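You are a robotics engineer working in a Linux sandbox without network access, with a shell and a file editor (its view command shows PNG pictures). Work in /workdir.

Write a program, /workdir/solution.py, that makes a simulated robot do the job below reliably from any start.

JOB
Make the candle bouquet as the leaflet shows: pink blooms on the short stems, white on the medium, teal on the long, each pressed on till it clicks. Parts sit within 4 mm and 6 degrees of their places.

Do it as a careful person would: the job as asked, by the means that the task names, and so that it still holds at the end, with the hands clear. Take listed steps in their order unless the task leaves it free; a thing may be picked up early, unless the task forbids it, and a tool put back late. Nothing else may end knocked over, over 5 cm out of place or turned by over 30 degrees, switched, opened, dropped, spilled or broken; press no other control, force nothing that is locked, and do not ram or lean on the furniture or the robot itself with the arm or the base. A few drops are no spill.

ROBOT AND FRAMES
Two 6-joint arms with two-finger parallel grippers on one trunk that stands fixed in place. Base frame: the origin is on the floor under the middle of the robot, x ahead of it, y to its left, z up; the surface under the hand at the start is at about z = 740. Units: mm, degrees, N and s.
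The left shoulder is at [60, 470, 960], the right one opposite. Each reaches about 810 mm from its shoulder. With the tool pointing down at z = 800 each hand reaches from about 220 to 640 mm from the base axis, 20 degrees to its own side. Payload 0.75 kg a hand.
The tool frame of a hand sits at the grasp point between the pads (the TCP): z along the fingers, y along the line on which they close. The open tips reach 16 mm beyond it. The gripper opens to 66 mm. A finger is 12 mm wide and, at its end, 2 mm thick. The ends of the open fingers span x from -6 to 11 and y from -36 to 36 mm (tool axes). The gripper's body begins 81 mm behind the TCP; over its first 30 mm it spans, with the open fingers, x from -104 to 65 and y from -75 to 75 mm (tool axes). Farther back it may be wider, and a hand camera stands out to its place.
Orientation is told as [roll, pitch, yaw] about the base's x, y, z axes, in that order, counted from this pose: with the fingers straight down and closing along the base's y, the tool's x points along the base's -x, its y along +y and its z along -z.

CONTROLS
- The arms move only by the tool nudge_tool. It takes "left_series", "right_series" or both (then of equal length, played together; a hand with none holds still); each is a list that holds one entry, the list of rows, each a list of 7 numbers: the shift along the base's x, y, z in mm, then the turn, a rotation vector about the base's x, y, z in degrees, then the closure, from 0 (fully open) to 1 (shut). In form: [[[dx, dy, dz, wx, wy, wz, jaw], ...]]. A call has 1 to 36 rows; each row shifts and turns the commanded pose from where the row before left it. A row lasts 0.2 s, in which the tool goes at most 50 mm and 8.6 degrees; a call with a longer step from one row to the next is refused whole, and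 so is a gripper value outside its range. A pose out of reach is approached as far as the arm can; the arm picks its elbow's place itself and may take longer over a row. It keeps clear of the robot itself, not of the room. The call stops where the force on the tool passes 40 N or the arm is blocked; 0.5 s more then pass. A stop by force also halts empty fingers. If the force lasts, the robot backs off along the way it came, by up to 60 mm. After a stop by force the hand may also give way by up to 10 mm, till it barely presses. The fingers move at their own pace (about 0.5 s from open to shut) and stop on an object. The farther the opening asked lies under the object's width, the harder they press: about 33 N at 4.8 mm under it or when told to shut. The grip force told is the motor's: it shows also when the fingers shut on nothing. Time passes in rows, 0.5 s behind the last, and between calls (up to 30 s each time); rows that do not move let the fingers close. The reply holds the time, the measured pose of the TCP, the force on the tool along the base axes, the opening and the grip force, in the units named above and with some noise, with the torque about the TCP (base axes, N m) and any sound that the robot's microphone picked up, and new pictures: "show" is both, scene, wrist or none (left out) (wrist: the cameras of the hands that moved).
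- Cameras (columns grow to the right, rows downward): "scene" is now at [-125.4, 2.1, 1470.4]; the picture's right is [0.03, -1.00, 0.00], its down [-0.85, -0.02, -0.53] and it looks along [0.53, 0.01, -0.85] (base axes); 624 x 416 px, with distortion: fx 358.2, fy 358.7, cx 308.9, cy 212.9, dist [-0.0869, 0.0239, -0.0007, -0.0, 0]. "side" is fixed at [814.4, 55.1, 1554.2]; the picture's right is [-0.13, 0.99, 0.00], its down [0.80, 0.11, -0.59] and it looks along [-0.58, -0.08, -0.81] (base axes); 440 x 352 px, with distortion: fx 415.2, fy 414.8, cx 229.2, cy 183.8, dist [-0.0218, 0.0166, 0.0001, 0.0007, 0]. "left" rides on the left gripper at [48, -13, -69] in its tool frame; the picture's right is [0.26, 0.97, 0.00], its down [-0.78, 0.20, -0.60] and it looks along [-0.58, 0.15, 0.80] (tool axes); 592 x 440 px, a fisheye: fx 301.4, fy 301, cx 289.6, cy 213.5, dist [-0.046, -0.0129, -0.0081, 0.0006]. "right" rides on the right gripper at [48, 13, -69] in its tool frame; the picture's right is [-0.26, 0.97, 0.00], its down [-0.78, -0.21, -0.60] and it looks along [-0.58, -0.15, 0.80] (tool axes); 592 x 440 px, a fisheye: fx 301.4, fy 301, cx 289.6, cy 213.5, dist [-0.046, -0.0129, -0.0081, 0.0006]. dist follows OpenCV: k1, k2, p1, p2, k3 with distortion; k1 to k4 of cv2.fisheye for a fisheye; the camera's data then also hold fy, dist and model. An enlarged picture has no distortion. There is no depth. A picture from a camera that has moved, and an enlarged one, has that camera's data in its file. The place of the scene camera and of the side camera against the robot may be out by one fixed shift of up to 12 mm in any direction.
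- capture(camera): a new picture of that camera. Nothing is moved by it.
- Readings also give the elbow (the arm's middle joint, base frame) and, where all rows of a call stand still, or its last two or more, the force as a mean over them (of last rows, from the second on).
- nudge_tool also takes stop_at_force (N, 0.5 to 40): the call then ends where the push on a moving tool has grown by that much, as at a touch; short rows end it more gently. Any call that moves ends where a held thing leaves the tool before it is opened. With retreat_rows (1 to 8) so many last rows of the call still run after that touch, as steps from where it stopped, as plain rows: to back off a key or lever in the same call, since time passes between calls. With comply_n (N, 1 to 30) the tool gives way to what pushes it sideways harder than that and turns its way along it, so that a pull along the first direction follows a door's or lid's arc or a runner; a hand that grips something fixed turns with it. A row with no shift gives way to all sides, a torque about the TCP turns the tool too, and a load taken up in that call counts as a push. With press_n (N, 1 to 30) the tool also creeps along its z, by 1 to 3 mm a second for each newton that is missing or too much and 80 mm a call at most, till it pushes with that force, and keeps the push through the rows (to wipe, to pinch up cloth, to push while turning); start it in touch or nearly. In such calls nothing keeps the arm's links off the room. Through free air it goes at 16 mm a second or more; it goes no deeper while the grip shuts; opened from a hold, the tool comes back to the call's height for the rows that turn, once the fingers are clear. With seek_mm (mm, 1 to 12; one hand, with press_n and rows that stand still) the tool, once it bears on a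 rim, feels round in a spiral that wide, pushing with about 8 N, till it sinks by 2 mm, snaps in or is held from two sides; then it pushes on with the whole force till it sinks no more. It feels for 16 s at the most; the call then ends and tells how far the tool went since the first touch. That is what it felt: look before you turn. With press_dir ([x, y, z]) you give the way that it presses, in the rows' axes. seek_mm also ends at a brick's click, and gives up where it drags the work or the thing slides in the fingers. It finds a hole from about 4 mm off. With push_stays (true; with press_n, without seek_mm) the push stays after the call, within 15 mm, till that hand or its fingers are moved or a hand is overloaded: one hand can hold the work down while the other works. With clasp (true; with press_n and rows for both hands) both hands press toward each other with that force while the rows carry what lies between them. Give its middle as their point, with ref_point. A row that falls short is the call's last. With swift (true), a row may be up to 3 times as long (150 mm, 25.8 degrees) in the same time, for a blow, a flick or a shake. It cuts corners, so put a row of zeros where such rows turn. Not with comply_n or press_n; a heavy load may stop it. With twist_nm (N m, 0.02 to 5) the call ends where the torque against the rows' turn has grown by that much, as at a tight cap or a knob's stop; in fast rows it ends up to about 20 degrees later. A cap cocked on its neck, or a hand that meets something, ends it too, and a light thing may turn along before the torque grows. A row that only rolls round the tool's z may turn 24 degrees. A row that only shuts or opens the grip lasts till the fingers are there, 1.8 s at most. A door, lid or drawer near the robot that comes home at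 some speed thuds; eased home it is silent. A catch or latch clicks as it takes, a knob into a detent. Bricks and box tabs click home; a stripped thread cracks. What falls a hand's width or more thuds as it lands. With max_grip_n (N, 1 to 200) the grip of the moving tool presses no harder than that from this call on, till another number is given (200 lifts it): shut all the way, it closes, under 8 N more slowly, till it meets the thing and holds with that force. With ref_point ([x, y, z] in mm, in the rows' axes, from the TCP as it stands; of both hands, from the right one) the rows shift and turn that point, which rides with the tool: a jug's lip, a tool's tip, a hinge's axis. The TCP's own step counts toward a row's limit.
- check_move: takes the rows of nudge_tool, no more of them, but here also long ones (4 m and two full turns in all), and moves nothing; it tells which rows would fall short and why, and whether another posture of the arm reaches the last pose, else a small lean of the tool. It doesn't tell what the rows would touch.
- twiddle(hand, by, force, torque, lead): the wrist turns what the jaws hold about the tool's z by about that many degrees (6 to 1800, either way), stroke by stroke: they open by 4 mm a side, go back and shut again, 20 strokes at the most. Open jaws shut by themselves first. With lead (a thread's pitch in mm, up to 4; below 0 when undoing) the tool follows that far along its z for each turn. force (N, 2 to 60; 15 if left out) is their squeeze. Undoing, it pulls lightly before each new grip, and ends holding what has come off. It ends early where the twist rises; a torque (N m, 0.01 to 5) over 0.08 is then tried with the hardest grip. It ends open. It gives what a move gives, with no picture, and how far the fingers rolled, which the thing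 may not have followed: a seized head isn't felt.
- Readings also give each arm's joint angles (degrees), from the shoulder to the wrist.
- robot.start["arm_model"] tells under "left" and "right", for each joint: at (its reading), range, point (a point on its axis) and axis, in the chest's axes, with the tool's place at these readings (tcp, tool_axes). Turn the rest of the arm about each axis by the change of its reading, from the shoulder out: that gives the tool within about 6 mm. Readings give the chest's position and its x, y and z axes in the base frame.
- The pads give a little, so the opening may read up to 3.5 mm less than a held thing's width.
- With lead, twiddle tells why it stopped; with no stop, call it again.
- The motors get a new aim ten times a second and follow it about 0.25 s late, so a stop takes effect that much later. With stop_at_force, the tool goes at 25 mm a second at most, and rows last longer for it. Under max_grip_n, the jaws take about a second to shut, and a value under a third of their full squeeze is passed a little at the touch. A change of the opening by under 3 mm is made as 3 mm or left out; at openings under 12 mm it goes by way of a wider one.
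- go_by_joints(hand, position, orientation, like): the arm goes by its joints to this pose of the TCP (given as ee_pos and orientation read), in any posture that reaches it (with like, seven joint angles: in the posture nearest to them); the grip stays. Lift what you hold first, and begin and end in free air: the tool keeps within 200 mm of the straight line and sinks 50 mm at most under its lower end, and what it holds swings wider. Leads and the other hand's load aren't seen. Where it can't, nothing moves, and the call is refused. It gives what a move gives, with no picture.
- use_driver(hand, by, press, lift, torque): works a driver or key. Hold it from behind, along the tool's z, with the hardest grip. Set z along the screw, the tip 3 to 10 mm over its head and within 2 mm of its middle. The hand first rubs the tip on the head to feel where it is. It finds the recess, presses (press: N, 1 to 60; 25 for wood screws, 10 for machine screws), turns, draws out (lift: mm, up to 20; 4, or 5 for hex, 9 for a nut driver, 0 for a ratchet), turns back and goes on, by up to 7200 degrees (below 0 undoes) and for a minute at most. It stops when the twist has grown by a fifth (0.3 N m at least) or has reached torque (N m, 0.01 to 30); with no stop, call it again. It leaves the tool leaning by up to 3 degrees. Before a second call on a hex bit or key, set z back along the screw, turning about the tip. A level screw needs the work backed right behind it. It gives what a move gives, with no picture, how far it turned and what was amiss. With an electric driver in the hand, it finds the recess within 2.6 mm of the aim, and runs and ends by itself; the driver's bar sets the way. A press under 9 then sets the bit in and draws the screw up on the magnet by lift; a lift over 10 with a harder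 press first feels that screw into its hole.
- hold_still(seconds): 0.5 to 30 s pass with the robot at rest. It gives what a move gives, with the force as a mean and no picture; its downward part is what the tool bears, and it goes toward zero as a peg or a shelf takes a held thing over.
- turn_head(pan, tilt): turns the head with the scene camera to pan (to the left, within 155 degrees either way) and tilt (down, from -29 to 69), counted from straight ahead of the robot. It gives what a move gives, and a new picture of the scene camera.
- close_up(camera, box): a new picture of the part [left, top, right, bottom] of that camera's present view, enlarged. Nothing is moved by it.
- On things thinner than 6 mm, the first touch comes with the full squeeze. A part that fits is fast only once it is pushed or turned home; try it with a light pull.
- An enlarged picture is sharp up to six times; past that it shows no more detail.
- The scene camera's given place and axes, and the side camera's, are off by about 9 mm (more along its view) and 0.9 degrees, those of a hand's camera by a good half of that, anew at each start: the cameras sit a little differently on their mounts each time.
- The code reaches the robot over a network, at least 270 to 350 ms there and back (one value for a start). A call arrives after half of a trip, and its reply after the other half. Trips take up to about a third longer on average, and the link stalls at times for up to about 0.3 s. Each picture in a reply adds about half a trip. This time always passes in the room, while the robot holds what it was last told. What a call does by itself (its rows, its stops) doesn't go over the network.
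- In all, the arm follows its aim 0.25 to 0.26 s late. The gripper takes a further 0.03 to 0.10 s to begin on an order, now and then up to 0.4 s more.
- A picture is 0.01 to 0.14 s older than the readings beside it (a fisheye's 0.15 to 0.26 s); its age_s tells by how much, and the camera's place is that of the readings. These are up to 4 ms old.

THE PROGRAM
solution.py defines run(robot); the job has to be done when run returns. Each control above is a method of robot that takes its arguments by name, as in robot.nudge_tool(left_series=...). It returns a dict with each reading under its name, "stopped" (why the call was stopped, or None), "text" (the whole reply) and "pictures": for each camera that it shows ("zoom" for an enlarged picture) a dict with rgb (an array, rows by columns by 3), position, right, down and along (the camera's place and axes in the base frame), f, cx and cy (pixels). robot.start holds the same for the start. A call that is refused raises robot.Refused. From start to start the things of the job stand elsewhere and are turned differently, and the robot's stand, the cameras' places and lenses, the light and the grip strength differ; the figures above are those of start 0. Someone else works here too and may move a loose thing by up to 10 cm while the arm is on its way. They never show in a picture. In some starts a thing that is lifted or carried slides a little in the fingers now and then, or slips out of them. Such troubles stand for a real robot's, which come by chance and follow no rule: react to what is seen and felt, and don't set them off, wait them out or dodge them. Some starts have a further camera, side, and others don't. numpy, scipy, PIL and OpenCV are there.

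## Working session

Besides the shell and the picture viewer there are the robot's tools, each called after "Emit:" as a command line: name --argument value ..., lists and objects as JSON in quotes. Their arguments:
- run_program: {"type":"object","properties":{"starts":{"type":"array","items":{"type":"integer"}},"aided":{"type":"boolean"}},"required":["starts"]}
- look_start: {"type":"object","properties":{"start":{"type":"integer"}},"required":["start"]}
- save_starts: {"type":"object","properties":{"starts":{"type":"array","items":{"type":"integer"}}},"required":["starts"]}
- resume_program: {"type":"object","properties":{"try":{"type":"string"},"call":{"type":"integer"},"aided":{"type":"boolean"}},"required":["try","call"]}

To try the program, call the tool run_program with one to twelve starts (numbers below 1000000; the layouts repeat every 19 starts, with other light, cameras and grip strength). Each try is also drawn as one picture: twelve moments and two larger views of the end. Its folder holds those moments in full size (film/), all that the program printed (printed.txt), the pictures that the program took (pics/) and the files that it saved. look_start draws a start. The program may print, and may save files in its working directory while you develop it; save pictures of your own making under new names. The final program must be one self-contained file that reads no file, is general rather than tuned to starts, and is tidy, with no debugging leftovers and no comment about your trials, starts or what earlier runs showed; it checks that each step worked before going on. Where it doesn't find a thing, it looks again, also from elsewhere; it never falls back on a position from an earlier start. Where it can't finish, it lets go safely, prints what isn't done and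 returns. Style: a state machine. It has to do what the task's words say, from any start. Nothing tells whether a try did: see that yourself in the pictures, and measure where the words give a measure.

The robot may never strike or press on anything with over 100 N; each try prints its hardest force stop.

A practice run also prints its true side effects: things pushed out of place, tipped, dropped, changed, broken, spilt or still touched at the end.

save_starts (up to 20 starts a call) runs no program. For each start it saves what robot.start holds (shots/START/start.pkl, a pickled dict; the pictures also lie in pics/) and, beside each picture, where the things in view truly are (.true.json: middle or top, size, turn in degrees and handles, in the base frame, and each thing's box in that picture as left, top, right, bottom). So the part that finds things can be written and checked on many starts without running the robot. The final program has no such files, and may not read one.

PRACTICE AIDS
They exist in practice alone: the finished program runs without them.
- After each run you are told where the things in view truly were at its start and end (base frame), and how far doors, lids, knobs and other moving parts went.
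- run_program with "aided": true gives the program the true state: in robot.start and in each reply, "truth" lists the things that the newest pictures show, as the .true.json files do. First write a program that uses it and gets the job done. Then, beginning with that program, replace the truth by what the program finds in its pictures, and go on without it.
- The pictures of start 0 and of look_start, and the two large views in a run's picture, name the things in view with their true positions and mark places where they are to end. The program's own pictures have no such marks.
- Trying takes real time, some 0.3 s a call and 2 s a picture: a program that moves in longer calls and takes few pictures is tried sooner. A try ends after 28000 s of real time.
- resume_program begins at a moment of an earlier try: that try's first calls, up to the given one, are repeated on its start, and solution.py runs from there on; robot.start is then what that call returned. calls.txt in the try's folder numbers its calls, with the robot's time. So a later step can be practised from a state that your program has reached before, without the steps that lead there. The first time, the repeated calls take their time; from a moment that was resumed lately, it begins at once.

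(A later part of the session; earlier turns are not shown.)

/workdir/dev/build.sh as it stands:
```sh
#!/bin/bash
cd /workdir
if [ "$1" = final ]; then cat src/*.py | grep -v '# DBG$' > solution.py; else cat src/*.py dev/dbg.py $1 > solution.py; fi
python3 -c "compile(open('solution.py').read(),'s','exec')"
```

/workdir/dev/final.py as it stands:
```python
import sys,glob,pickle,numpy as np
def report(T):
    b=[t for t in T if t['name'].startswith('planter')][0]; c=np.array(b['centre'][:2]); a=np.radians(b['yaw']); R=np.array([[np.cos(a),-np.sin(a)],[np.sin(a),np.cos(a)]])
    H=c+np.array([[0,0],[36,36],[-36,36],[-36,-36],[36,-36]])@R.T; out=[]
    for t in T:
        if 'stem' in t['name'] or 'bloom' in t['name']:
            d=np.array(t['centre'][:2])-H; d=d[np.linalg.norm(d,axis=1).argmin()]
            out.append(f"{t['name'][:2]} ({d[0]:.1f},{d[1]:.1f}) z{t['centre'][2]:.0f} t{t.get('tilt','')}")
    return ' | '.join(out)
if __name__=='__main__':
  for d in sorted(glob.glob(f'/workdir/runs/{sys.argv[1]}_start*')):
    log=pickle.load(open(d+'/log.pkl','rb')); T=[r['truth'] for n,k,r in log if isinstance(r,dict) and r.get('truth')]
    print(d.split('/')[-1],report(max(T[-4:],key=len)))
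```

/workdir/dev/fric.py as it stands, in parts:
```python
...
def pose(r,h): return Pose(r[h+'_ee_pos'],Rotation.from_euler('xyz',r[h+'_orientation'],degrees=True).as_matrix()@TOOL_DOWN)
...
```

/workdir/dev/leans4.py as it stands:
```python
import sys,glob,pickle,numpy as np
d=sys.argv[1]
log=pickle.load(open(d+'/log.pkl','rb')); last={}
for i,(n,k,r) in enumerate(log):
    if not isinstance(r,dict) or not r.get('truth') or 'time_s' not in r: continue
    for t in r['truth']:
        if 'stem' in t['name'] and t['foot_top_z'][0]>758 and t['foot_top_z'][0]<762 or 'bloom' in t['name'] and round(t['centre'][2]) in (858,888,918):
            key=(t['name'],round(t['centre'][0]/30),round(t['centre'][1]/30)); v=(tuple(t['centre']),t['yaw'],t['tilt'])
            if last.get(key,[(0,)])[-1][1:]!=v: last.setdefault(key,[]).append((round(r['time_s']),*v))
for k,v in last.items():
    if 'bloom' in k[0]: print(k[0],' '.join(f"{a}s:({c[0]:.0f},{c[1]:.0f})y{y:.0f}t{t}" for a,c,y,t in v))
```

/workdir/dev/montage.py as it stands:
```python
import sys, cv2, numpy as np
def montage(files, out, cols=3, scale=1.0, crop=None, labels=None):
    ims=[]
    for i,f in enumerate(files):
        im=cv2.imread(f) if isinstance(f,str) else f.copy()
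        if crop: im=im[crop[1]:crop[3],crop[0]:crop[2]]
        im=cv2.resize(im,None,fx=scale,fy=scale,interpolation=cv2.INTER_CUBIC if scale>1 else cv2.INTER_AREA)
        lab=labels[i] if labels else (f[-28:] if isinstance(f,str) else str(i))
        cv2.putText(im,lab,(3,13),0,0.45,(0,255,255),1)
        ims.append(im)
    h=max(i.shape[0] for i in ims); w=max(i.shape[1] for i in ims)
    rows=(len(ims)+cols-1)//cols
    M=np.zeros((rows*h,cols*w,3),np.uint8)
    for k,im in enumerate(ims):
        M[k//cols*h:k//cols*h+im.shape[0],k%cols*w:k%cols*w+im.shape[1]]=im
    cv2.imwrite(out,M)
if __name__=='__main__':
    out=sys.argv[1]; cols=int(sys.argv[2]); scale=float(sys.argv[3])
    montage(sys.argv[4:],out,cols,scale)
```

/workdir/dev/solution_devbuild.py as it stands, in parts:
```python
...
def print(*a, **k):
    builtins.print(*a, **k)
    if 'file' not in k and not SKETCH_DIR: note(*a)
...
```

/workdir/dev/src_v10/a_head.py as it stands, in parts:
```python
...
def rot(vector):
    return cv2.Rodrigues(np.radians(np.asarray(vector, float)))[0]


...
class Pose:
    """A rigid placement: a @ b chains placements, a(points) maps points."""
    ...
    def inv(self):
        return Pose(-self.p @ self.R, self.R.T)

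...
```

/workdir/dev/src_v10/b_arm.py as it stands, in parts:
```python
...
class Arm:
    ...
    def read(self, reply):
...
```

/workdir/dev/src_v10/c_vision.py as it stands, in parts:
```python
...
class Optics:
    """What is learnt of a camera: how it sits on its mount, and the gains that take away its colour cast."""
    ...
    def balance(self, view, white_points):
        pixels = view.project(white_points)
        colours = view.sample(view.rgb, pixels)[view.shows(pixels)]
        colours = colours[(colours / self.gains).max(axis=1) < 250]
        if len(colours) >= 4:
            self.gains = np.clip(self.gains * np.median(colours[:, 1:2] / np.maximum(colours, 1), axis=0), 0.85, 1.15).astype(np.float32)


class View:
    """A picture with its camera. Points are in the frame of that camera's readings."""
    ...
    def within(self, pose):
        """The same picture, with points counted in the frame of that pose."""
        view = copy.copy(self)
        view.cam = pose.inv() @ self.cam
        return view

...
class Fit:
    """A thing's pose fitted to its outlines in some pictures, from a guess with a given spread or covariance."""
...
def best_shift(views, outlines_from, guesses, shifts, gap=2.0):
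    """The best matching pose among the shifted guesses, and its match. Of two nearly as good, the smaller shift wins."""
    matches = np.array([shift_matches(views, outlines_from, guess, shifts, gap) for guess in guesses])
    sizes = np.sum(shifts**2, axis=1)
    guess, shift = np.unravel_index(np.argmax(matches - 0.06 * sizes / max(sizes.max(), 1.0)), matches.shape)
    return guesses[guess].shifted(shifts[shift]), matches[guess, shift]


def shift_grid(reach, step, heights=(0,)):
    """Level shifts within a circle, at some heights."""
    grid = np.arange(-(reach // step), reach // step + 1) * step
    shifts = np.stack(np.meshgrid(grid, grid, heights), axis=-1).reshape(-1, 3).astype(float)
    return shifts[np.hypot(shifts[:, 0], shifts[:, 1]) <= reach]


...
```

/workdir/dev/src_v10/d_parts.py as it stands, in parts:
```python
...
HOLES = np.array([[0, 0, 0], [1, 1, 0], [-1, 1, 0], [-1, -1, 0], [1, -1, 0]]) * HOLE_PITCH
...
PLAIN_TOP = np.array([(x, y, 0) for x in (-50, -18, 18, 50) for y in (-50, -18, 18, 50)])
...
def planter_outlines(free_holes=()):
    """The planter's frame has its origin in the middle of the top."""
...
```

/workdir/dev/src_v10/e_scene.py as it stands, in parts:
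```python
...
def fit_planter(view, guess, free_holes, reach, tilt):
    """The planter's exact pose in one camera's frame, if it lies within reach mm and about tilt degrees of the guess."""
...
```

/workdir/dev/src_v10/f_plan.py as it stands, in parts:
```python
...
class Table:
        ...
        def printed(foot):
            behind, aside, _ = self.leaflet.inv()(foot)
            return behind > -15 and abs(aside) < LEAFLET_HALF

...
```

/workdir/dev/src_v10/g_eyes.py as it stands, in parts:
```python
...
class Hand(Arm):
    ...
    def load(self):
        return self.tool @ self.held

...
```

```bash
cd /workdir && for s in 79 38 1003 1015 1019 1011 47; do echo "## $s"; grep -E "mount|held change|width|Trouble" runs/040_start$s/notes.txt | cut -c1-150; done
```

```text
## 79
[13 26s] mount left [ 8.66  0.37 -4.94 -0.05 -0.19  0.52] 103 0.8 True
[19 44s] mount right [12.85 -0.53 -3.58 -0.17  0.23  0.34] 122 0.95 True
[36 93s] width 6.1
[78 175s] width 6.1
[124 257s] width 44.1
[131 268s] held change [ 0.09  0.52  0.09 -0.24  0.11  0.17]
[164 328s] width 43.7
[170 338s] held change [-0.34  0.65  1.74  0.37 -0.64 -0.28]
[208 405s] width 5.2
[258 490s] width 5.7
[280 527s] Trouble: the stem doesn't go into its hole
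[333 625s] width 43.9
[340 636s] held change [-0.26  0.28  0.38  0.27  0.15 -0.23]
[371 693s] width 44.1
[377 704s] held change [ 0.56  0.35 -0.4  -0.25  0.12  0.17]
[410 761s] width 5.2
[459 845s] width 44.1
[465 854s] held change [-1.7   0.38 -0.13  0.14  0.09 -0.1 ]
## 38
[13 24s] mount left [ 6.38 -3.79 -1.59 -0.22 -0.39 -0.22] 108 0.84 True
[19 41s] mount right [ 7.3  -2.68  2.37  0.01  0.11  0.28] 121 0.95 True
[33 84s] width 5.8
[73 159s] width 5.8
[116 234s] width 43.9
[122 243s] held change [-0.53 -0.11  0.6   0.28 -0.24 -0.2 ]
[156 301s] width 43.9
[162 310s] held change [-1.37  0.04 -0.29 -0.06 -0.11  0.04]
[197 370s] width 5.5
[242 446s] width 5.8
[286 519s] width 43.9
[293 530s] held change [-1.76  0.1  -0.11  0.7  -0.4  -0.59]
[328 592s] width 43.9
[334 602s] held change [-1.09 -0.16  1.12 -0.09 -0.2   0.08]
[377 672s] width 6.0
[421 746s] width 43.7
[428 758s] held change [-1.17  0.41 -0.13 -0.64  0.27  0.54]
## 1003
[13 26s] mount left [ 2.29  0.14 -3.07 -0.29  0.15  0.23] 110 0.86 True
[19 44s] mount right [ 20.9   -1.57 -17.29   0.22  -0.13  -0.25] 125 0.98 True
[37 88s] width 6.0
[90 176s] width 3.0
[132 252s] width 43.9
[138 260s] held change [ 0.14  0.24  0.89 -0.1  -1.94  0.06]
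[174 320s] width 43.5
[181 331s] held change [-1.06 -0.21  0.05  0.17  0.15 -0.17]
[219 398s] width 2.8
[263 473s] width 6.0
[306 544s] width 43.5
[313 555s] held change [ 0.95  0.07  1.01  0.25 -2.92 -0.22]
[354 620s] width 43.9
[360 628s] held change [-0.33  0.21  0.32  0.29 -0.61 -0.1 ]
[392 684s] width 4.8
[439 757s] width 43.7
[446 769s] held change [-0.78  0.35 -0.25 -0.93  0.12  0.78]
## 1015
[13 26s] mount left [-7.8  -2.37 18.1   0.3  -0.26  0.  ] 108 0.84 True
[19 46s] mount right [-3.39 -1.41  5.67  0.3  -0.01 -0.28] 123 0.96 True
[34 89s] width 6.1
[74 166s] width 6.1
[121 250s] width 43.9
[127 258s] held change [-0.01  0.55 -0.11 -0.25  0.08  0.18]
[161 318s] width 43.9
[167 328s] held change [-1.08  0.32  0.92  0.62 -0.72 -0.36]
[200 388s] width 6.1
[246 469s] width 5.8
[290 546s] width 43.9
[296 555s] held change [-0.66 -0.11  0.86  0.19  0.08 -0.16]
[330 614s] width 43.9
[337 625s] held change [-0.76  0.54  0.91  0.2   0.12 -0.14]
[367 678s] width 5.8
[410 752s] Trouble: the teal part isn't seen ahead of the fingers
[429 790s] width 43.9
[436 801s] held change [-0.25  0.53  0.11 -0.64  0.44  0.38]
## 1019
[13 25s] mount left [-3.4   7.73 11.58  0.03 -0.45  0.  ] 104 0.81 True
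[19 43s] mount right [  1.36 -11.08   2.2    0.12   0.01  -0.02] 127 0.99 True
[37 89s] width 5.9
[74 162s] Trouble: the left arm's move ended early: out of reach
[97 208s] width 5.9
[140 285s] width 43.3
[146 294s] held change [ 0.08  0.01 -0.02 -0.05  0.12  0.03]
[181 356s] width 43.7
[187 365s] held change [-0.72  0.17  0.24 -0.19 -0.19  0.13]
[222 429s] width 5.5
[272 514s] width 5.1
[323 604s] width 43.7
[330 615s] held change [-1.8   0.16  0.51  0.09 -0.41 -0.06]
[366 675s] width 43.7
[372 686s] held change [-0.48 -0.08  0.23  0.3   0.41 -0.25]
[403 740s] width 5.5
[449 817s] width 43.7
[456 828s] held change [-0.62 -0.04  0.14 -0.2  -0.    0.14]
## 1011
[13 24s] mount left [11.96 -1.17 -5.99 -0.01  0.35 -0.12] 105 0.82 True
[19 44s] mount right [ 0.08 -5.84  5.22 -0.02  0.09  0.53] 126 0.98 True
[38 93s] width 6.1
[79 167s] width 5.4
[122 246s] width 43.5
[128 255s] held change [-0.74  0.13  0.74 -0.31 -0.25  0.21]
[159 312s] width 43.9
[164 320s] held change [-2.48  1.2  -0.05 -0.84 -0.19  0.57]
[202 384s] width 5.4
[252 468s] width 5.4
[300 548s] width 43.9
[307 560s] held change [-0.06  0.43 -0.14 -0.25  0.    0.21]
[342 622s] width 43.5
[349 633s] held change [ 0.12  0.41 -0.08 -0.25  0.39  0.3 ]
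[385 695s] width 5.4
[442 786s] width 43.9
[448 797s] held change [ 0.24  0.07 -0.22  0.11  0.57 -0.1 ]
## 47
[13 25s] mount left [ 0.26  3.74  6.42  0.12 -0.27 -0.17] 111 0.87 True
[19 42s] mount right [-3.81 -7.54  3.71  0.37  0.15 -0.18] 120 0.94 True
[33 85s] width 6.0
[75 162s] width 6.1
[114 234s] width 43.9
[120 243s] held change [ 0.28 -0.11  0.49  0.13  0.22 -0.09]
[153 301s] width 43.8
[159 313s] held change [-1.09  0.41  0.78  0.08 -1.72 -0.07]
[192 371s] width 5.6
[241 455s] width 5.9
[285 529s] width 44.0
[291 538s] held change [ 1.31  0.13 -0.2   0.36  1.04 -0.26]
[326 594s] width 44.0
[332 603s] held change [-0.07  0.49  0.18 -0.69  0.02  0.48]
[366 661s] width 5.7
[415 740s] width 43.6
[421 750s] held change [-0.45  0.1  -0.08 -0.25  0.46  0.21]
```

```bash
cd /workdir && python3 dev/leans.py | tail -25; tail -12 runs/040_start38/calls.txt | cut -c1-200; ls runs/040_start38/pics | tail -16; python3 - <<'E'
import pickle
log=pickle.load(open('/workdir/runs/040_start38/log.pkl','rb'))
for n,k,r in log[-7:]:
    print(n,k,[ (t['name'],t['centre'],t.get('box')) for t in r.get('truth',[]) if 'teal' in t['name'] or 'planter' in t['name']])
print([t for t in log[-1][2]['truth'] if 'teal' in t['name']])
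E
```

```text
short stem 154 r mean 0.94 sd 0.38 med 0.95 max 1.80 tilts [  1  39 114]
medium stem 153 r mean 1.18 sd 0.45 med 1.23 max 2.68 tilts [ 3 63 87]
long stem 75 r mean 1.29 sd 0.47 med 1.41 max 2.24 tilts [ 5 58 12]
pink bloom candle 154 r mean 2.23 sd 0.48 med 2.23 max 3.37 tilts [  1  34 119]
    [ 0  1  8 41 58 40  6  0  0  0] angle mod 90 [36 24 22 24 23 25]
    r by angle [np.float64(2.3), np.float64(2.34), np.float64(2.31), np.float64(2.02), np.float64(2.16), np.float64(2.2)]
white bloom candle 152 r mean 2.80 sd 0.66 med 2.88 max 4.30 tilts [ 3 62 87]
    [ 2  1  1 15 21 48 48 12  4  0] angle mod 90 [24 26 23 37 19 23]
    r by angle [np.float64(3.12), np.float64(2.85), np.float64(2.71), np.float64(2.76), np.float64(2.73), np.float64(2.6)]
teal bloom candle 75 r mean 2.98 sd 0.80 med 3.16 max 4.24 tilts [ 5 58 12]
    [ 0  1  7  0  8  9 30 11  9  0] angle mod 90 [11 11 10 14 13 16]
    r by angle [np.float64(3.53), np.float64(2.84), np.float64(3.07), np.float64(2.37), np.float64(3.1), np.float64(3.09)]

short stem tilt 1 39 mean r 0.74 +- 0.06 
short stem tilt 2 114 mean r 0.84 +- 0.04 
medium stem tilt 1 63 mean r 1.02 +- 0.06 
medium stem tilt 2 87 mean r 1.20 +- 0.04 
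long stem tilt 1 58 mean r 1.23 +- 0.05 
long stem tilt 2 12 mean r 1.46 +- 0.13 
pink bloom candle tilt 1 34 mean r 1.95 +- 0.07 
pink bloom candle tilt 2 119 mean r 2.27 +- 0.04 
white bloom candle tilt 1 62 mean r 2.62 +- 0.08 
white bloom candle tilt 2 87 mean r 2.99 +- 0.05 
teal bloom candle tilt 1 58 mean r 3.01 +- 0.08 
teal bloom candle tilt 2 12 mean r 3.61 +- 0.14 
441 780.1 s nudge_tool
442 782.0 s nudge_tool
443 783.4 s nudge_tool
444 785.3 s nudge_tool
445 786.9 s nudge_tool
446 787.2 s close_up
447 793.2 s nudge_tool
448 793.5 s close_up
449 794.1 s close_up
450 794.6 s close_up
451 796.2 s capture
452 796.7 s close_up
474_zoom.json
474_zoom.png
477_zoom.json
477_zoom.png
489_zoom.json
489_zoom.png
491_zoom.json
491_zoom.png
492_zoom.json
492_zoom.png
493_zoom.json
493_zoom.png
494_scene.json
494_scene.png
495_zoom.json
495_zoom.png
close_up {'camera': 'right', 'box': [184, 0, 361, 177]} [('planter block', [455.0, 44.0, 770.0], None), ('teal bloom candle', [454.0, 48.0, 918.0], None)]
nudge_tool {'right_series': [[[6.494516189563569, -21.994076136830387, -0.19807034909604226, -1.8546998345252539, 1.379739014554932, -1.66568751328185, 0.13636363636363635], [4.1931687391902415, -21.802654502412693, 5.701050431980207, -1.2917571123035019, 1.097333437421701, -1.59412248215065, 0.13636363636363635], [2.979806285642212, -21.933075502135523, 5.459171462072732, -1.2562992000379367, 1.1382717985137556, -1.5839981374273546, 0.13636363636363635], [1.7695966377242485, -21.99021667114127, 5.208499552702847, -1.2194927867242777, 1.1780719513230304, -1.574008354703105, 0.13636363636363635], [0.567135805572434, -21.974671579102605, 4.949537506807019, -1.1813783369782889, 1.2166862118732686, -1.564156710212896, 0.13636363636363635], [-0.6230384889267953, -21.88732794965945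, 4.682802999150908, -1.1419982165064233, 1.2540685220702927, -1.5544466451451378, 0.13636363636363635], [-1.7964658310195318, -21.729362803532908, 4.408827666962225, -1.1013966169120357, 1.2901745349316713, -1.5448814624891025, 0.13636363636363635], [-2.9487817519552095, -21.502236364939748, 4.128156177236406, -1.0596194763256461, 1.3249616958308583, -1.5354643240217003, 0.13636363636363635], [-4.075735907159412, -21.20768476007126, 3.8413452722613783, -1.016714396092978, 1.358389319540525, -1.5261982474371116, 0.13636363636363635], [-5.173209715167559, -20.847711541685896, 3.5489627949459646, -0.9727305537671227, 1.39041866287636, -1.5170861036232666, 0.13636363636363635], [-6.237233381245687, -20.42457807897614, 3.251586695574815, -0.9277186126597151, 1.4210129927557469, -1.5081306140881376, 0.13636363636363635], [-7.264002232453947, -19.94079285681633, 2.949804021627642, -0.8817306282168574, 1.4501376495035894, -1.4993343485396047, 0.13636363636363635], [-8.249892294028996, -19.3990997332254, 2.644209892349636, -0.8348199514920042, 1.4777601052517833, -1.4906997226217416, 0.13636363636363635], [-9.191475040418652, -18.802465208408677, 2.335406459754495, -0.7870411299970953, 1.5038500172975757, -1.4822289958104082, 0.13636363636363635], [-10.085531258020183, -18.154064763004328, 2.024001857803569, -0.7384498062172296, 1.5283792763003756, -1.473924269470967, 0.13636363636363635], [-10.92906396069651, -17.45726832718634, 1.7106091414780167, -0.6891026140812238, 1.5513220492162791, -1.4657874850806398, 0.13636363636363635], [-11.719310303398913, -16.715624946003516, 1.3958452175140792, -0.6390570736831473, 1.5726548168851744, -1.4578204226175389, 0.13636363636363635], [-12.453752443725307, -15.932846709784599, 1.0803297685627058, -0.5883714845533489, 1.5923564062032476,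 -1.45002469911894, 0.13636363636363635], [-13.130127305971314, -15.112792021564701, 0.7646841725627382, -0.5371048177793628, 1.6104080168311752, -1.4424017674101421, 0.13636363636363635], [-13.746435207131185, -14.259448276306955, 0.4495304190988918, -0.48531660727808223, 1.6267932424060598, -1.4349529150060543, 0.13636363636363635], [-14.300947309401863, -13.376914029161071, 0.1354900245526096, -0.4330668405200915, 1.641498086241668, -1.4276792631865265, 0.13636363636363635], [-14.79221186897928, -12.469380732136926, -0.1768170521695538, -0.38041584900627295, 1.6545109715199793, -1.420581766247063, 0.13636363636363635], [-15.21905925629386, -11.541114120339557, -0.48677349153877003, -0.3274241987941193, 1.6658227459925496, -1.4136612109255386, 0.13636363636363635], [0.0, 0.0, 0.0, 0.0, 0.0, 0.0, 0.13636363636363635]]]} [('planter block', [455.0, 44.0, 770.0], None), ('teal bloom candle', [454.0, 48.0, 918.0], None)]
close_up {'camera': 'scene', 'box': [230, 155, 352, 236]} [('planter block', [455.0, 44.0, 770.0], None), ('teal bloom candle', [454.0, 48.0, 918.0], None)]
close_up {'camera': 'scene', 'box': [294, 139, 530, 296]} [('planter block', [455.0, 44.0, 770.0], None), ('teal bloom candle', [454.0, 48.0, 918.0], None)]
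close_up {'camera': 'scene', 'box': [121, 138, 358, 296]} [('planter block', [455.0, 44.0, 770.0], None), ('teal bloom candle', [454.0, 48.0, 918.0], None)]
capture {'camera': 'scene'} [('planter block', [455.0, 44.0, 770.0], None), ('teal bloom candle', [454.0, 48.0, 918.0], None)]
close_up {'camera': 'scene', 'box': [226, 126, 352, 210]} [('planter block', [455.0, 44.0, 770.0], None), ('teal bloom candle', [454.0, 48.0, 918.0], None)]
[{'name': 'teal bloom candle', 'centre': [454.0, 48.0, 918.0], 'size': [46.0, 46.0, 26.0], 'yaw': 133.0, 'tilt': 2, 'foot_top_z': [904.0, 932.0]}]
```

```bash
cd /workdir && cat > dev/t_lean.py <<'E'
exec(open('/workdir/dev/an2.py').read())
note=lambda *a:None
sketch=lambda *a:None
out=[]
for d in sorted(glob.glob('/workdir/runs/0[1234]*_start*'))[int(sys.argv[1])::2]:
    try: log=pickle.load(open(d+'/log.pkl','rb'))
    except Exception: continue
    if not isinstance(log,list) or len(log)<380 or 'finished' not in open(d+'/printed.txt').read(): continue
    T=[r['truth'] for n,k,r in log if isinstance(r,dict) and r.get('truth')]
    if not T: continue
    T=max(T[-4:],key=len)
    zs=sorted(glob.glob(d+'/pics/*_zoom.png'))
    b=[t for t in T if t['name'].startswith('planter')][0]
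    P=Pose([*b['centre'][:2],800],rot([0,0,b['yaw']]))
    op=Optics(); v=View(load(zs[-4]),op)
    if v.cam.p[2]<1300: print(d,'skip'); continue
    seen=fit_planter(v,P,[],34,1.5)
    if seen is None: print(d,'no planter'); continue
    op.balance(v,seen(PLAIN_TOP)); v=View(load(zs[-4]),op); w=View(load(zs[-1]),op)
    f=Fit([v],planter_outlines(),seen,[12,12,12,1.5,1.5,4],[2,1.2,1,0.8]); seen=f.pose
    w=w.within(seen@P.inv()); row={}
    for t in T:
        if 'bloom' in t['name'] and t['centre'][2]>850:
            c=np.array(t['centre']); k=np.linalg.norm(P(HOLES)[:,:2]-c[:2],axis=1).argmin(); h=P(HOLES[k])
            g=Pose([*h[:2],c[2]-13])
            g,m=best_shift([w],disc_outlines,[g],shift_grid(7,0.5),gap=0.8)
            fit=Fit([w],disc_outlines,g,[3,3,0.01,0.01,0.01,0.01],[1.5,1,0.6,0.4,0.4])
            row[k]=dict(name=t['name'],disc=(fit.pose.p-h)[:2],true=(c-h)[:2],share=fit.share,tilt=t['tilt'],yaw=b['yaw'])
    out.append((d,row,np.sqrt(np.diag(f.covariance))))
    if 0 in row: print(d[-14:],row[0]['disc'],row[0]['true'],round(row[0]['share'],2),np.sqrt(np.diag(f.covariance)),flush=True)
pickle.dump(out,open(f'/tmp/lean{sys.argv[1]}.pkl','wb'))
E
(python3 dev/t_lean.py 0 > /tmp/l0.txt 2>&1 & python3 dev/t_lean.py 1 > /tmp/l1.txt 2>&1; wait); sort /tmp/l0.txt /tmp/l1.txt | tail -40
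```

```text
ns/030_start56 [-2.63 -0.92] [-3. -1.] 0.85 [0.51 0.07 0.69 0.16 0.17 0.1 ]
ns/030_start57 [-2.74 -2.41] [-2. -2.] 0.89 [1.13 0.26 1.39 0.39 0.19 0.28]
ns/030_start58 [2.67 1.82] [2. 2.] 0.89 [0.49 0.08 0.62 0.17 0.14 0.12]
ns/030_start59 [-0.9  -3.62] [-1. -3.] 0.86 [0.51 0.09 0.65 0.23 0.14 0.13]
ns/030_start60 [2.28 2.89] [2. 3.] 0.89 [0.52 0.07 0.63 0.18 0.15 0.12]
ns/030_start61 [-3.76  0.88] [-4.  1.] 0.8 [0.47 0.08 0.65 0.24 0.15 0.12]
ns/030_start62 [-0.98 -3.03] [-1. -3.] 0.91 [0.34 0.06 0.52 0.13 0.13 0.08]
ns/031_start59 [-0.8 -3. ] [-1. -3.] 0.85 [0.49 0.09 0.63 0.22 0.14 0.12]
ns/031_start63 [3.3  1.16] [3. 1.] 0.92 [0.81 0.31 1.25 0.28 0.2  0.15]
ns/031_start64 [-1.38 -3.33] [-1. -3.] 0.91 [0.51 0.09 0.67 0.23 0.14 0.12]
ns/031_start65 [ 2.58 -1.54] [ 2. -1.] 0.88 [0.46 0.08 0.64 0.24 0.14 0.12]
ns/031_start66 [-0.47 -1.95] [-1. -2.] 0.84 [0.91 0.2  1.27 0.42 0.19 0.28]
ns/031_start67 [-1.41  1.36] [-1.  1.] 0.91 [0.97 0.24 1.27 0.31 0.18 0.2 ]
ns/031_start68 [ 2.78 -1.77] [ 3. -2.] 0.88 [0.91 0.43 1.29 0.44 0.19 0.3 ]
ns/031_start69 [-0.11  4.  ] [-1.  3.] 0.91 [0.43 0.08 0.61 0.24 0.14 0.12]
ns/031_start70 [-1.62  3.42] [-2.  3.] 0.85 [0.44 0.1  0.52 0.12 0.12 0.08]
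ns/031_start71 [ 1.28 -0.27] [ 0. -1.] 0.8 [0.3  0.1  0.56 0.16 0.16 0.08]
ns/031_start72 [-2.23 -2.62] [-2. -3.] 0.89 [0.62 0.09 0.68 0.16 0.14 0.12]
ns/031_start73 [0.08 2.75] [-1.  3.] 0.77 [0.34 0.11 0.62 0.26 0.17 0.11]
ns/032_start59 [-3.22  0.47] [-3.  0.] 0.78 [0.49 0.09 0.63 0.21 0.14 0.11]
ns/032_start63 [ 0.54 -1.38] [ 1. -1.] 0.88 [0.79 0.31 1.22 0.29 0.19 0.16]
ns/032_start64 [ 3.33 -1.42] [ 3. -1.] 0.85 [0.51 0.09 0.67 0.23 0.14 0.12]
ns/032_start65 [ 1.58 -3.45] [ 2. -3.] 0.91 [0.46 0.08 0.64 0.24 0.14 0.12]
ns/038_start39 [-2.9  -1.15] [-3. -1.] 0.89 [0.47 0.07 0.63 0.16 0.13 0.1 ]
ns/038_start79 [2.07 5.04] [1. 3.] 0.88 [1.2  0.24 1.46 0.42 0.21 0.31]
ns/040_start38 [-1.19  4.72] [-1.  4.] 0.86 [1.08 0.29 1.32 0.38 0.19 0.27]
ns/040_start47 [-0.57 -2.95] [ 0. -3.] 0.88 [0.99 0.18 1.33 0.39 0.19 0.26]
ns/040_start79 [-0.41  4.44] [-1.  4.] 0.84 [1.09 0.22 1.3  0.32 0.18 0.23]
uns/014_start2 [ 0.51 -3.62] [ 0. -3.] 0.85 [0.48 0.09 0.63 0.22 0.13 0.12]
uns/014_start5 [-3.31 -1.1 ] [-3. -1.] 0.74 [0.35 0.07 0.55 0.14 0.15 0.08]
uns/015_start0 [-1.74 -0.43] [-1. -1.] 0.91 [1.07 0.26 1.33 0.38 0.19 0.26]
uns/015_start1 [-1.3  -3.02] [-1. -3.] 0.86 [0.49 0.08 0.63 0.17 0.14 0.12]
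uns/015_start3 [-4.16  0.28] [-4.  0.] 0.8 [1.01 0.24 1.32 0.38 0.19 0.25]
uns/015_start4 [ 1.26 -2.67] [ 1. -3.] 0.84 [0.44 0.07 0.63 0.23 0.14 0.12]
uns/015_start6 [-2.1   2.82] [-1.  3.] 0.88 [0.82 0.28 1.22 0.27 0.19 0.15]
uns/015_start7 [-2.63 -2.82] [-3. -3.] 0.85 [0.5  0.1  0.62 0.22 0.13 0.13]
uns/015_start8 [-3.07 -0.59] [-3.  0.] 0.77 [0.47 0.07 0.64 0.23 0.14 0.12]
uns/015_start9 [-1.19  2.81] [-2.  2.] 0.72 [0.44 0.08 0.6  0.23 0.14 0.13]
uns/021_start0 [-3.52 -1.82] [-3. -2.] 0.91 [1.05 0.26 1.31 0.39 0.19 0.27]
uns/038_start0 [-4.14  1.13] [-4.  1.] 0.89 [1.06 0.26 1.32 0.34 0.18 0.22]
```

```bash
cd /workdir && python3 dev/final.py 040 | sed 's/|/\n   /g' | grep -E "start|te |lo " | tr '\n' ' ' | sed 's/040_/\n/g'; echo; python3 - <<'E'
import pickle,numpy as np
O=pickle.load(open('/tmp/lean0.pkl','rb'))+pickle.load(open('/tmp/lean1.pkl','rb'))
for name in ('pink','white','teal'):
    R=[(r['disc'],r['true'],r['tilt'],s[3]) for d,row,s in O for r in row.values() if r['name'].startswith(name) and r['share']>0.6]
    D=np.array([r[0] for r in R]);T=np.array([r[1] for r in R]);t=np.array([r[2] for r in R]);s=np.array([r[3] for r in R])
    g=s<0.25
    print(name,len(R),'bias',(D-T).mean(0).round(2),'sd',(D-T).std(0).round(2),'good sd',(D-T)[g].std(0).round(2))
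    r=np.hypot(*(D-(D-T).mean(0)).T)
    for k in (0,1,2): print('   tilt',k,np.sort(r[g&(t==k)]).round(1))
E
```

```text
start1003 sh (0.5,-0.2) z807 t2      lo (-1.0,-1.0) z837 t2      te (-3.0,-3.0) z918 t2 
start1011 sh (0.4,-0.6) z807 t2      lo (-1.0,-1.0) z837 t1      te (-2.0,-2.0) z918 t1 
start1015 sh (-0.4,-0.4) z807 t0      lo (-1.0,1.0) z837 t1      te (-1.0,4.0) z918 t1 
start1019 sh (0.2,-0.7) z807 t2      lo (-1.0,1.0) z837 t2      te (-3.0,3.0) z918 t2 
start38 sh (-0.8,0.5) z807 t2      lo (-1.0,2.0) z837 t2      te (-1.0,4.0) z918 t2 
start47 sh (-0.4,-1.0) z807 t2      lo (0.0,-2.0) z837 t1      te (0.0,-3.0) z918 t1 
start79 sh (-0.9,-0.5) z807 t2      lo (-1.0,2.0) z837 t2      te (-1.0,4.0) z918 t2 
pink 138 bias [-0.07 -0.03] sd [1.04 0.67] good sd [1.21 0.73]
   tilt 0 [0.2 0.2 0.3]
   tilt 1 [1.7 1.8 2.  2.  2.  2.1 2.2 2.2 2.2 2.3 2.3 2.3 2.3 2.3 2.3 2.4 2.5 2.5
 2.7 9. ]
   tilt 2 [0.7 2.2 2.2 2.2 2.2 2.3 2.3 2.3 2.3 2.3 2.4 2.4 2.4 2.4 2.4 2.4 2.4 2.4
 2.4 2.4 2.4 2.4 2.4 2.4 2.4 2.5 2.5 2.5 2.5 2.5 2.5 2.5 2.5 2.5 2.5 2.5
 2.5 2.6 2.6 2.6 2.6 2.6 2.6 2.6 2.6 2.6 2.6 2.6 2.6 2.6 2.6 2.7 2.7 2.7
 2.7 2.7 2.7 2.7 2.7 2.7 2.7 2.7 2.8 2.8 2.9 5.5]
white 161 bias [-0.09 -0.01] sd [0.51 0.55] good sd [0.51 0.51]
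   tilt 0 [0.3]
   tilt 1 [1.5 1.6 1.6 1.8 2.  2.4 2.5 2.5 2.5 2.5 2.7 2.7 2.7 2.8 2.9 2.9 2.9 2.9
 2.9 2.9 3.  3.  3.  3.  3.1 3.1 3.1 3.1 3.1 3.1 3.1 3.1 3.1 3.1 3.1 3.1
 3.2 3.2 3.2 3.2 3.2 3.3 3.3 3.3]
   tilt 2 [2.9 2.9 2.9 2.9 3.  3.  3.  3.1 3.1 3.1 3.1 3.1 3.1 3.1 3.1 3.1 3.2 3.2
 3.2 3.2 3.2 3.2 3.2 3.2 3.2 3.2 3.2 3.3 3.3 3.3 3.3 3.3 3.3 3.3 3.3 3.3
 3.3 3.4 3.4 3.4 3.4 3.4 3.4 3.4 3.4 3.4 3.4 3.4 3.4 3.4 3.4 3.4 3.4 3.5
 3.5 3.5 3.5 3.6 3.7]
teal 81 bias [0.23 0.06] sd [0.57 0.52] good sd [0.51 0.48]
   tilt 0 [0.5 0.9 1.1 1.4]
   tilt 1 [1.8 2.2 2.8 2.9 2.9 2.9 3.  3.  3.  3.1 3.2 3.2 3.3 3.4 3.4 3.4 3.4 3.4
 3.4 3.4 3.5 3.5 3.5 3.5 3.6 3.6 3.7 3.7 3.7 3.7 3.8 3.8 3.8 3.8 3.8 3.9
 3.9 3.9 4. ]
   tilt 2 [3.5 3.7 3.9 3.9 4.  4.  4.1 4.1 4.3]
```

```bash
cd /workdir && for s in 79 38 1011 47 1015; do python3 dev/leans4.py runs/040_start$s | cut -c1-260; echo; done
```

```text
pink bloom candle 285s:(495,54)y-132t0 287s:(495,54)y-131t0 289s:(495,54)y-132t0
pink bloom candle 294s:(496,53)y-131t1 657s:(497,53)y-131t1 802s:(497,52)y-131t1
pink bloom candle 357s:(408,3)y121t0 363s:(408,4)y121t0 364s:(406,2)y121t1 648s:(406,2)y121t2 654s:(406,1)y121t2 719s:(406,2)y121t2 728s:(406,2)y122t2
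white bloom candle 650s:(426,71)y-150t1 652s:(425,70)y-150t1 657s:(426,69)y-150t1
white bloom candle 726s:(478,-15)y46t0
white bloom candle 728s:(479,-17)y46t1 803s:(479,-18)y46t1 876s:(479,-18)y46t2
teal bloom candle 870s:(453,32)y-89t2 872s:(454,32)y-89t2 876s:(453,32)y-89t2 877s:(451,32)y-89t2

pink bloom candle 257s:(495,76)y80t2
pink bloom candle 259s:(496,75)y80t2 268s:(496,73)y80t1 327s:(496,73)y80t2
pink bloom candle 329s:(412,17)y34t0 331s:(412,17)y33t0 334s:(412,17)y34t0
pink bloom candle 336s:(412,15)y34t1 403s:(412,14)y34t1 405s:(412,14)y34t2
pink bloom candle 403s:(495,74)y80t2 630s:(495,74)y81t2
white bloom candle 548s:(428,89)y-10t1 550s:(427,90)y-10t1 556s:(427,89)y-9t1 621s:(427,90)y-9t1 627s:(427,90)y-9t2 712s:(427,90)y-10t2
white bloom candle 627s:(482,2)y-63t1 630s:(482,2)y-62t0 634s:(482,1)y-63t1 636s:(481,0)y-63t1 776s:(481,0)y-63t2
teal bloom candle 776s:(454,48)y132t1 778s:(454,48)y133t1 782s:(454,48)y133t2

pink bloom candle 270s:(433,62)y-69t1 272s:(433,61)y-69t1 276s:(432,61)y-69t1 277s:(434,63)y-69t1 340s:(434,63)y-68t1 424s:(434,64)y-68t1 575s:(435,64)y-68t1 581s:(435,64)y-68t2
pink bloom candle 340s:(366,-16)y152t1 344s:(365,-16)y152t2 346s:(366,-16)y152t1 510s:(366,-17)y152t1 511s:(366,-17)y152t2
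white bloom candle 583s:(360,58)y3t1 818s:(360,59)y3t1
white bloom candle 636s:(441,-7)y-97t1 652s:(441,-7)y-97t2 658s:(442,-8)y-97t2 659s:(441,-7)y-97t2 748s:(440,-7)y-97t2 816s:(440,-7)y-98t2
teal bloom candle 816s:(399,22)y-100t1 818s:(399,21)y-100t1 819s:(398,21)y-100t1

pink bloom candle 259s:(443,26)y179t1 263s:(443,27)y179t1 267s:(442,26)y179t1 410s:(440,27)y180t1 492s:(440,27)y179t2
pink bloom candle 316s:(362,-36)y24t1 333s:(363,-36)y24t1 336s:(363,-37)y24t0 338s:(362,-38)y24t1 492s:(361,-37)y24t1 549s:(361,-37)y24t2 558s:(361,-38)y24t2
white bloom candle 541s:(371,33)y87t1 554s:(370,35)y87t1 558s:(370,35)y88t1 559s:(370,33)y88t1 615s:(370,33)y87t1 618s:(370,33)y87t2
white bloom candle 618s:(432,-41)y139t1 620s:(432,-42)y139t1 622s:(432,-41)y139t1 626s:(432,-42)y139t2 627s:(432,-43)y139t2 700s:(431,-43)y139t2
teal bloom candle 772s:(403,-4)y164t1 775s:(403,-4)y163t0 776s:(402,-7)y163t1

pink bloom candle 283s:(387,-24)y-144t1 287s:(388,-26)y-144t0
pink bloom candle 346s:(454,51)y-162t0 348s:(455,51)y-162t0
white bloom candle 577s:(458,-22)y118t2 578s:(458,-23)y119t2 580s:(458,-23)y119t1 639s:(458,-23)y119t2
white bloom candle 641s:(382,47)y83t1 643s:(382,47)y82t1 648s:(381,48)y82t1 816s:(381,49)y82t2
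teal bloom candle 820s:(421,17)y-19t1
```

```bash
cd /workdir && grep -E "move |press|seated|engaged" runs/040_start38/notes.txt | tail -12 | cut -c1-170; python3 - <<'E'
import pickle
log=pickle.load(open('/workdir/runs/040_start38/log.pkl','rb'))
for i in range(438,447):
    n,k,r=log[i]; print(i,n,r['time_s'],r['right_ee_pos'],r['right_orientation'],r['right_grip_width'],r.get('heard'))
E
```

```text
[352 630s] press 16.0 [-0.48  0.16 -0.36  0.21 -0.07  0.38] [-1.63 -1.24 17.87] 
[353 632s] press 19.0 [ 0.02 -0.64 -1.36  0.13 -0.    0.08] [ 1.23  1.96 20.23] snap
[358 639s] seated [-3.91 -2.93  1.08]
[363 645s] move long left ('slot', 4) 0 35.0 -55.61 -56.81 1.68
[413 726s] move teal right ('loose', 0) 0 40.0 95.36 52.74 0.83
[436 771s] engaged [-1.71 -0.75  3.    0.1  -0.27 -0.08] [0.9 0.2 3.5]
[437 773s] press 4.0 [-1.91 -1.25  0.7  -0.35 -0.05  0.16] [-5.22 -6.67  3.05] 
[438 775s] press 7.0 [-0.31 -0.95  0.4  -0.18  0.02 -0.11] [-3.65 -4.54  8.97] 
[439 776s] press 10.0 [-0.21 -0.15  0.1  -0.06  0.03  0.05] [-0.7  -0.67 12.39] 
[440 778s] press 13.0 [-0.21  0.05 -0.   -0.02 -0.09  0.19] [ 0.7   0.63 14.64] 
[441 780s] press 16.0 [-0.31 -0.05 -1.   -0.11 -0.22  0.36] [ 2.87  4.07 19.14] snap
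[446 787s] seated [-2.94 -0.13  1.19]
438 nudge_tool 774.6 [456.4, 46.7, 928.0] [-3.9, -38.6, 55.1] 44.2 None
439 nudge_tool 776.4 [456.5, 47.5, 927.7] [-3.8, -38.7, 55.2] 44.2 None
440 nudge_tool 778.3 [456.5, 47.7, 927.6] [-3.9, -38.8, 55.4] 44.2 None
441 nudge_tool 780.1 [456.4, 47.6, 926.6] [-4.1, -38.8, 55.7] 44.2 snap
442 nudge_tool 782.0 [456.5, 47.5, 927.2] [-4.2, -38.7, 55.7] 44.2 None
443 nudge_tool 783.4 [456.3, 47.9, 926.9] [-4.1, -38.9, 55.7] 57.1 None
444 nudge_tool 785.3 [449.4, 39.1, 960.0] [-4.0, -39.0, 55.7] 57.1 None
445 nudge_tool 786.9 [444.7, 31.6, 982.8] [-4.3, -38.8, 55.9] 57.1 NoneTraceback (most recent call last):
  File "<stdin>", line 4, in <module>
KeyError: 'time_s'
```

View /workdir/runs/040_start38/pics/495_zoom.png

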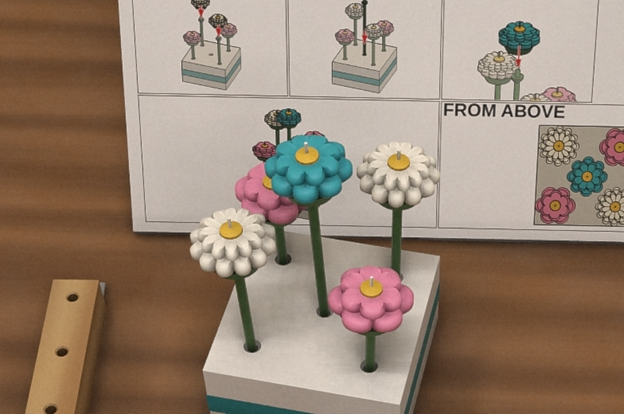

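```bash
cd /workdir && cp solution.py dev/solution_devbuild.py && cat > solution.py <<'E'
import numpy as np, pickle
def run(robot):
    home=np.array([455.0,44.5,927.2]); out=[]
    def go(d,jaw,n=4):
        return robot.nudge_tool(right_series=[[[*map(float,np.array(d)/n),0,0,0,jaw]]*n+[[0,0,0,0,0,0,jaw]]*2],max_grip_n=22)
    r=go([0,0,0],1.0)
    go([-0.5,-2,0],1.0)
    for k in range(14):
        a=np.radians(k*360*5/14+10); d=np.array([np.cos(a),np.sin(a),0])*8
        r=go(d,1.0); p=r['right_ee_pos']
        go([0,0,0],0.05)
        seq=[]
        for w in range(4):
            robot.hold_still(seconds=30)
            if w in (0,3):
                z=robot.close_up(camera='scene',box=[226,126,352,210])
                seq.append([(t['name'][:2],t['centre'],t['tilt']) for t in z['truth'] if t['name'][:2] in('te','pl')])
        print(k,round(np.degrees(a)%360),p,seq)
        go(-d,0.05); go([0,0,0],1.0)
E
```

```text
(no output)
```

Emit:
resume_program --try "040_start38" --call 442 --aided true

```text
start 38: the program ran to its end; ended at 2664 s after 142 calls; force stops 0; side effects: bouquet bloom long0 is still touched; picture: runs/041_start38/film.png
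truly, at the start (base frame, mm): planter block middle [455.0, 44.0, 770.0], turned 79.0 degrees; short stem middle [310.0, 210.0, 792.0], turned -90.0 degrees; short stem middle [355.0, 210.0, 792.0], turned -90.0 degrees; medium stem middle [399.0, 210.0, 807.0], turned -90.0 degrees; medium stem middle [446.0, 211.0, 807.0], turned -90.0 degrees; long stem middle [492.0, 209.0, 822.0], turned -90.0 degrees; pink bloom candle middle [309.0, -139.0, 753.0], turned 49.0 degrees; pink bloom candle middle [421.0, -117.0, 753.0], turned -10.0 degrees; white bloom candle middle [251.0, 25.0, 753.0], turned 3.0 degrees; white bloom candle middle [506.0, -233.0, 753.0], turned -73.0 degrees; teal bloom candle middle [316.0, -26.0, 753.0], turned 175.0 degrees; bouquet leaflet middle [665.0, -27.0, 873.0], turned -91.0 degrees
truly, at the end (base frame, mm): planter block middle [455.0, 44.0, 770.0], turned 79.0 degrees; short stem middle [412.0, 16.0, 807.0], turned -96.0 degrees; short stem middle [497.0, 73.0, 807.0], turned -82.0 degrees; medium stem middle [427.0, 88.0, 822.0], turned -91.0 degrees; medium stem middle [482.0, 1.0, 822.0], turned -105.0 degrees; long stem middle [455.0, 46.0, 837.0], turned -93.0 degrees; pink bloom candle middle [495.0, 74.0, 858.0], turned 82.0 degrees; pink bloom candle middle [412.0, 14.0, 858.0], turned 35.0 degrees; white bloom candle middle [481.0, 0.0, 888.0], turned -64.0 degrees; white bloom candle middle [427.0, 90.0, 888.0], turned -11.0 degrees; teal bloom candle middle [456.0, 48.0, 918.0], turned 131.0 degrees; bouquet leaflet middle [665.0, -27.0, 873.0], turned -91.0 degrees
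0 10 [458.8, 49.1, 933.8] [[('pl', [455.0, 44.0, 770.0], 0), ('te', [454.0, 48.0, 918.0], 1)], [('pl', [455.0, 44.0, 770.0], 0), ('te', [454.0, 48.0, 918.0], 1)]]
1 139 [455.9, 48.5, 927.1] [[('pl', [455.0, 44.0, 770.0], 0), ('te', [454.0, 48.0, 918.0], 2)], [('pl', [455.0, 44.0, 770.0], 0), ('te', [454.0, 48.0, 918.0], 2)]]
2 267 [453.5, 43.0, 924.3] [[('pl', [455.0, 44.0, 770.0], 0), ('te', [452.0, 46.0, 918.0], 1)], [('pl', [455.0, 44.0, 770.0], 0), ('te', [452.0, 46.0, 918.0], 1)]]
3 36 [461.4, 51.2, 935.1] [[('pl', [455.0, 44.0, 770.0], 0), ('te', [452.0, 42.0, 918.0], 1)], [('pl', [455.0, 44.0, 770.0], 0), ('te', [452.0, 42.0, 918.0], 1)]]
4 164 [455.1, 45.1, 920.1] [[('pl', [455.0, 44.0, 770.0], 0), ('te', [456.0, 48.0, 918.0], 1)], [('pl', [455.0, 44.0, 770.0], 0), ('te', [456.0, 48.0, 918.0], 1)]]
5 293 [456.1, 44.2, 922.2] [[('pl', [455.0, 44.0, 770.0], 0), ('te', [453.0, 48.0, 918.0], 1)], [('pl', [455.0, 44.0, 770.0], 0), ('te', [453.0, 48.0, 918.0], 1)]]
6 61 [461.4, 51.0, 934.1] [[('pl', [455.0, 44.0, 770.0], 0), ('te', [456.0, 47.0, 918.0], 1)], [('pl', [455.0, 44.0, 770.0], 0), ('te', [456.0, 47.0, 918.0], 1)]]
7 190 [453.9, 43.1, 923.1] [[('pl', [455.0, 44.0, 770.0], 0), ('te', [451.0, 43.0, 918.0], 2)], [('pl', [455.0, 44.0, 770.0], 0), ('te', [451.0, 43.0, 918.0], 2)]]
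8 319 [457.1, 46.2, 932.1] [[('pl', [455.0, 44.0, 770.0], 0), ('te', [452.0, 44.0, 918.0], 1)], [('pl', [455.0, 44.0, 770.0], 0), ('te', [452.0, 44.0, 918.0], 1)]]
9 87 [460.8, 50.6, 935.2] [[('pl', [455.0, 44.0, 770.0], 0), ('te', [456.0, 48.0, 918.0], 1)], [('pl', [455.0, 44.0, 770.0], 0), ('te', [456.0, 48.0, 918.0], 1)]]
10 216 [451.9, 41.6, 921.3] [[('pl', [455.0, 44.0, 770.0], 0), ('te', [451.0, 44.0, 918.0], 2)], [('pl', [455.0, 44.0, 770.0], 0), ('te', [451.0, 44.0, 918.0], 2)]]
11 344 [459.3, 46.2, 935.4] [[('pl', [455.0, 44.0, 770.0], 0), ('te', [452.0, 44.0, 918.0], 1)], [('pl', [455.0, 44.0, 770.0], 0), ('te', [452.0, 44.0, 918.0], 1)]]
12 113 [458.2, 48.3, 935.1] [[('pl', [455.0, 44.0, 770.0], 0), ('te', [452.0, 46.0, 918.0], 1)], [('pl', [455.0, 44.0, 770.0], 0), ('te', [452.0, 46.0, 918.0], 1)]]
13 241 [452.9, 42.7, 931.1] [[('pl', [455.0, 44.0, 770.0], 0), ('te', [457.0, 47.0, 918.0], 1)], [('pl', [455.0, 44.0, 770.0], 0), ('te', [457.0, 47.0, 918.0], 1)]]
```

```bash
cd /workdir && dev/build.sh && ls runs/041_start38/pics | head -5; python3 dev/montage.py /tmp/m.png 4 0.5 $(ls runs/041_start38/pics/*zoom.png | sed -n '2p;4p;6p;8p;10p;12p;14p;16p')
```

```text
497_zoom.json
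497_zoom.png
502_zoom.json
502_zoom.png
509_zoom.json
```

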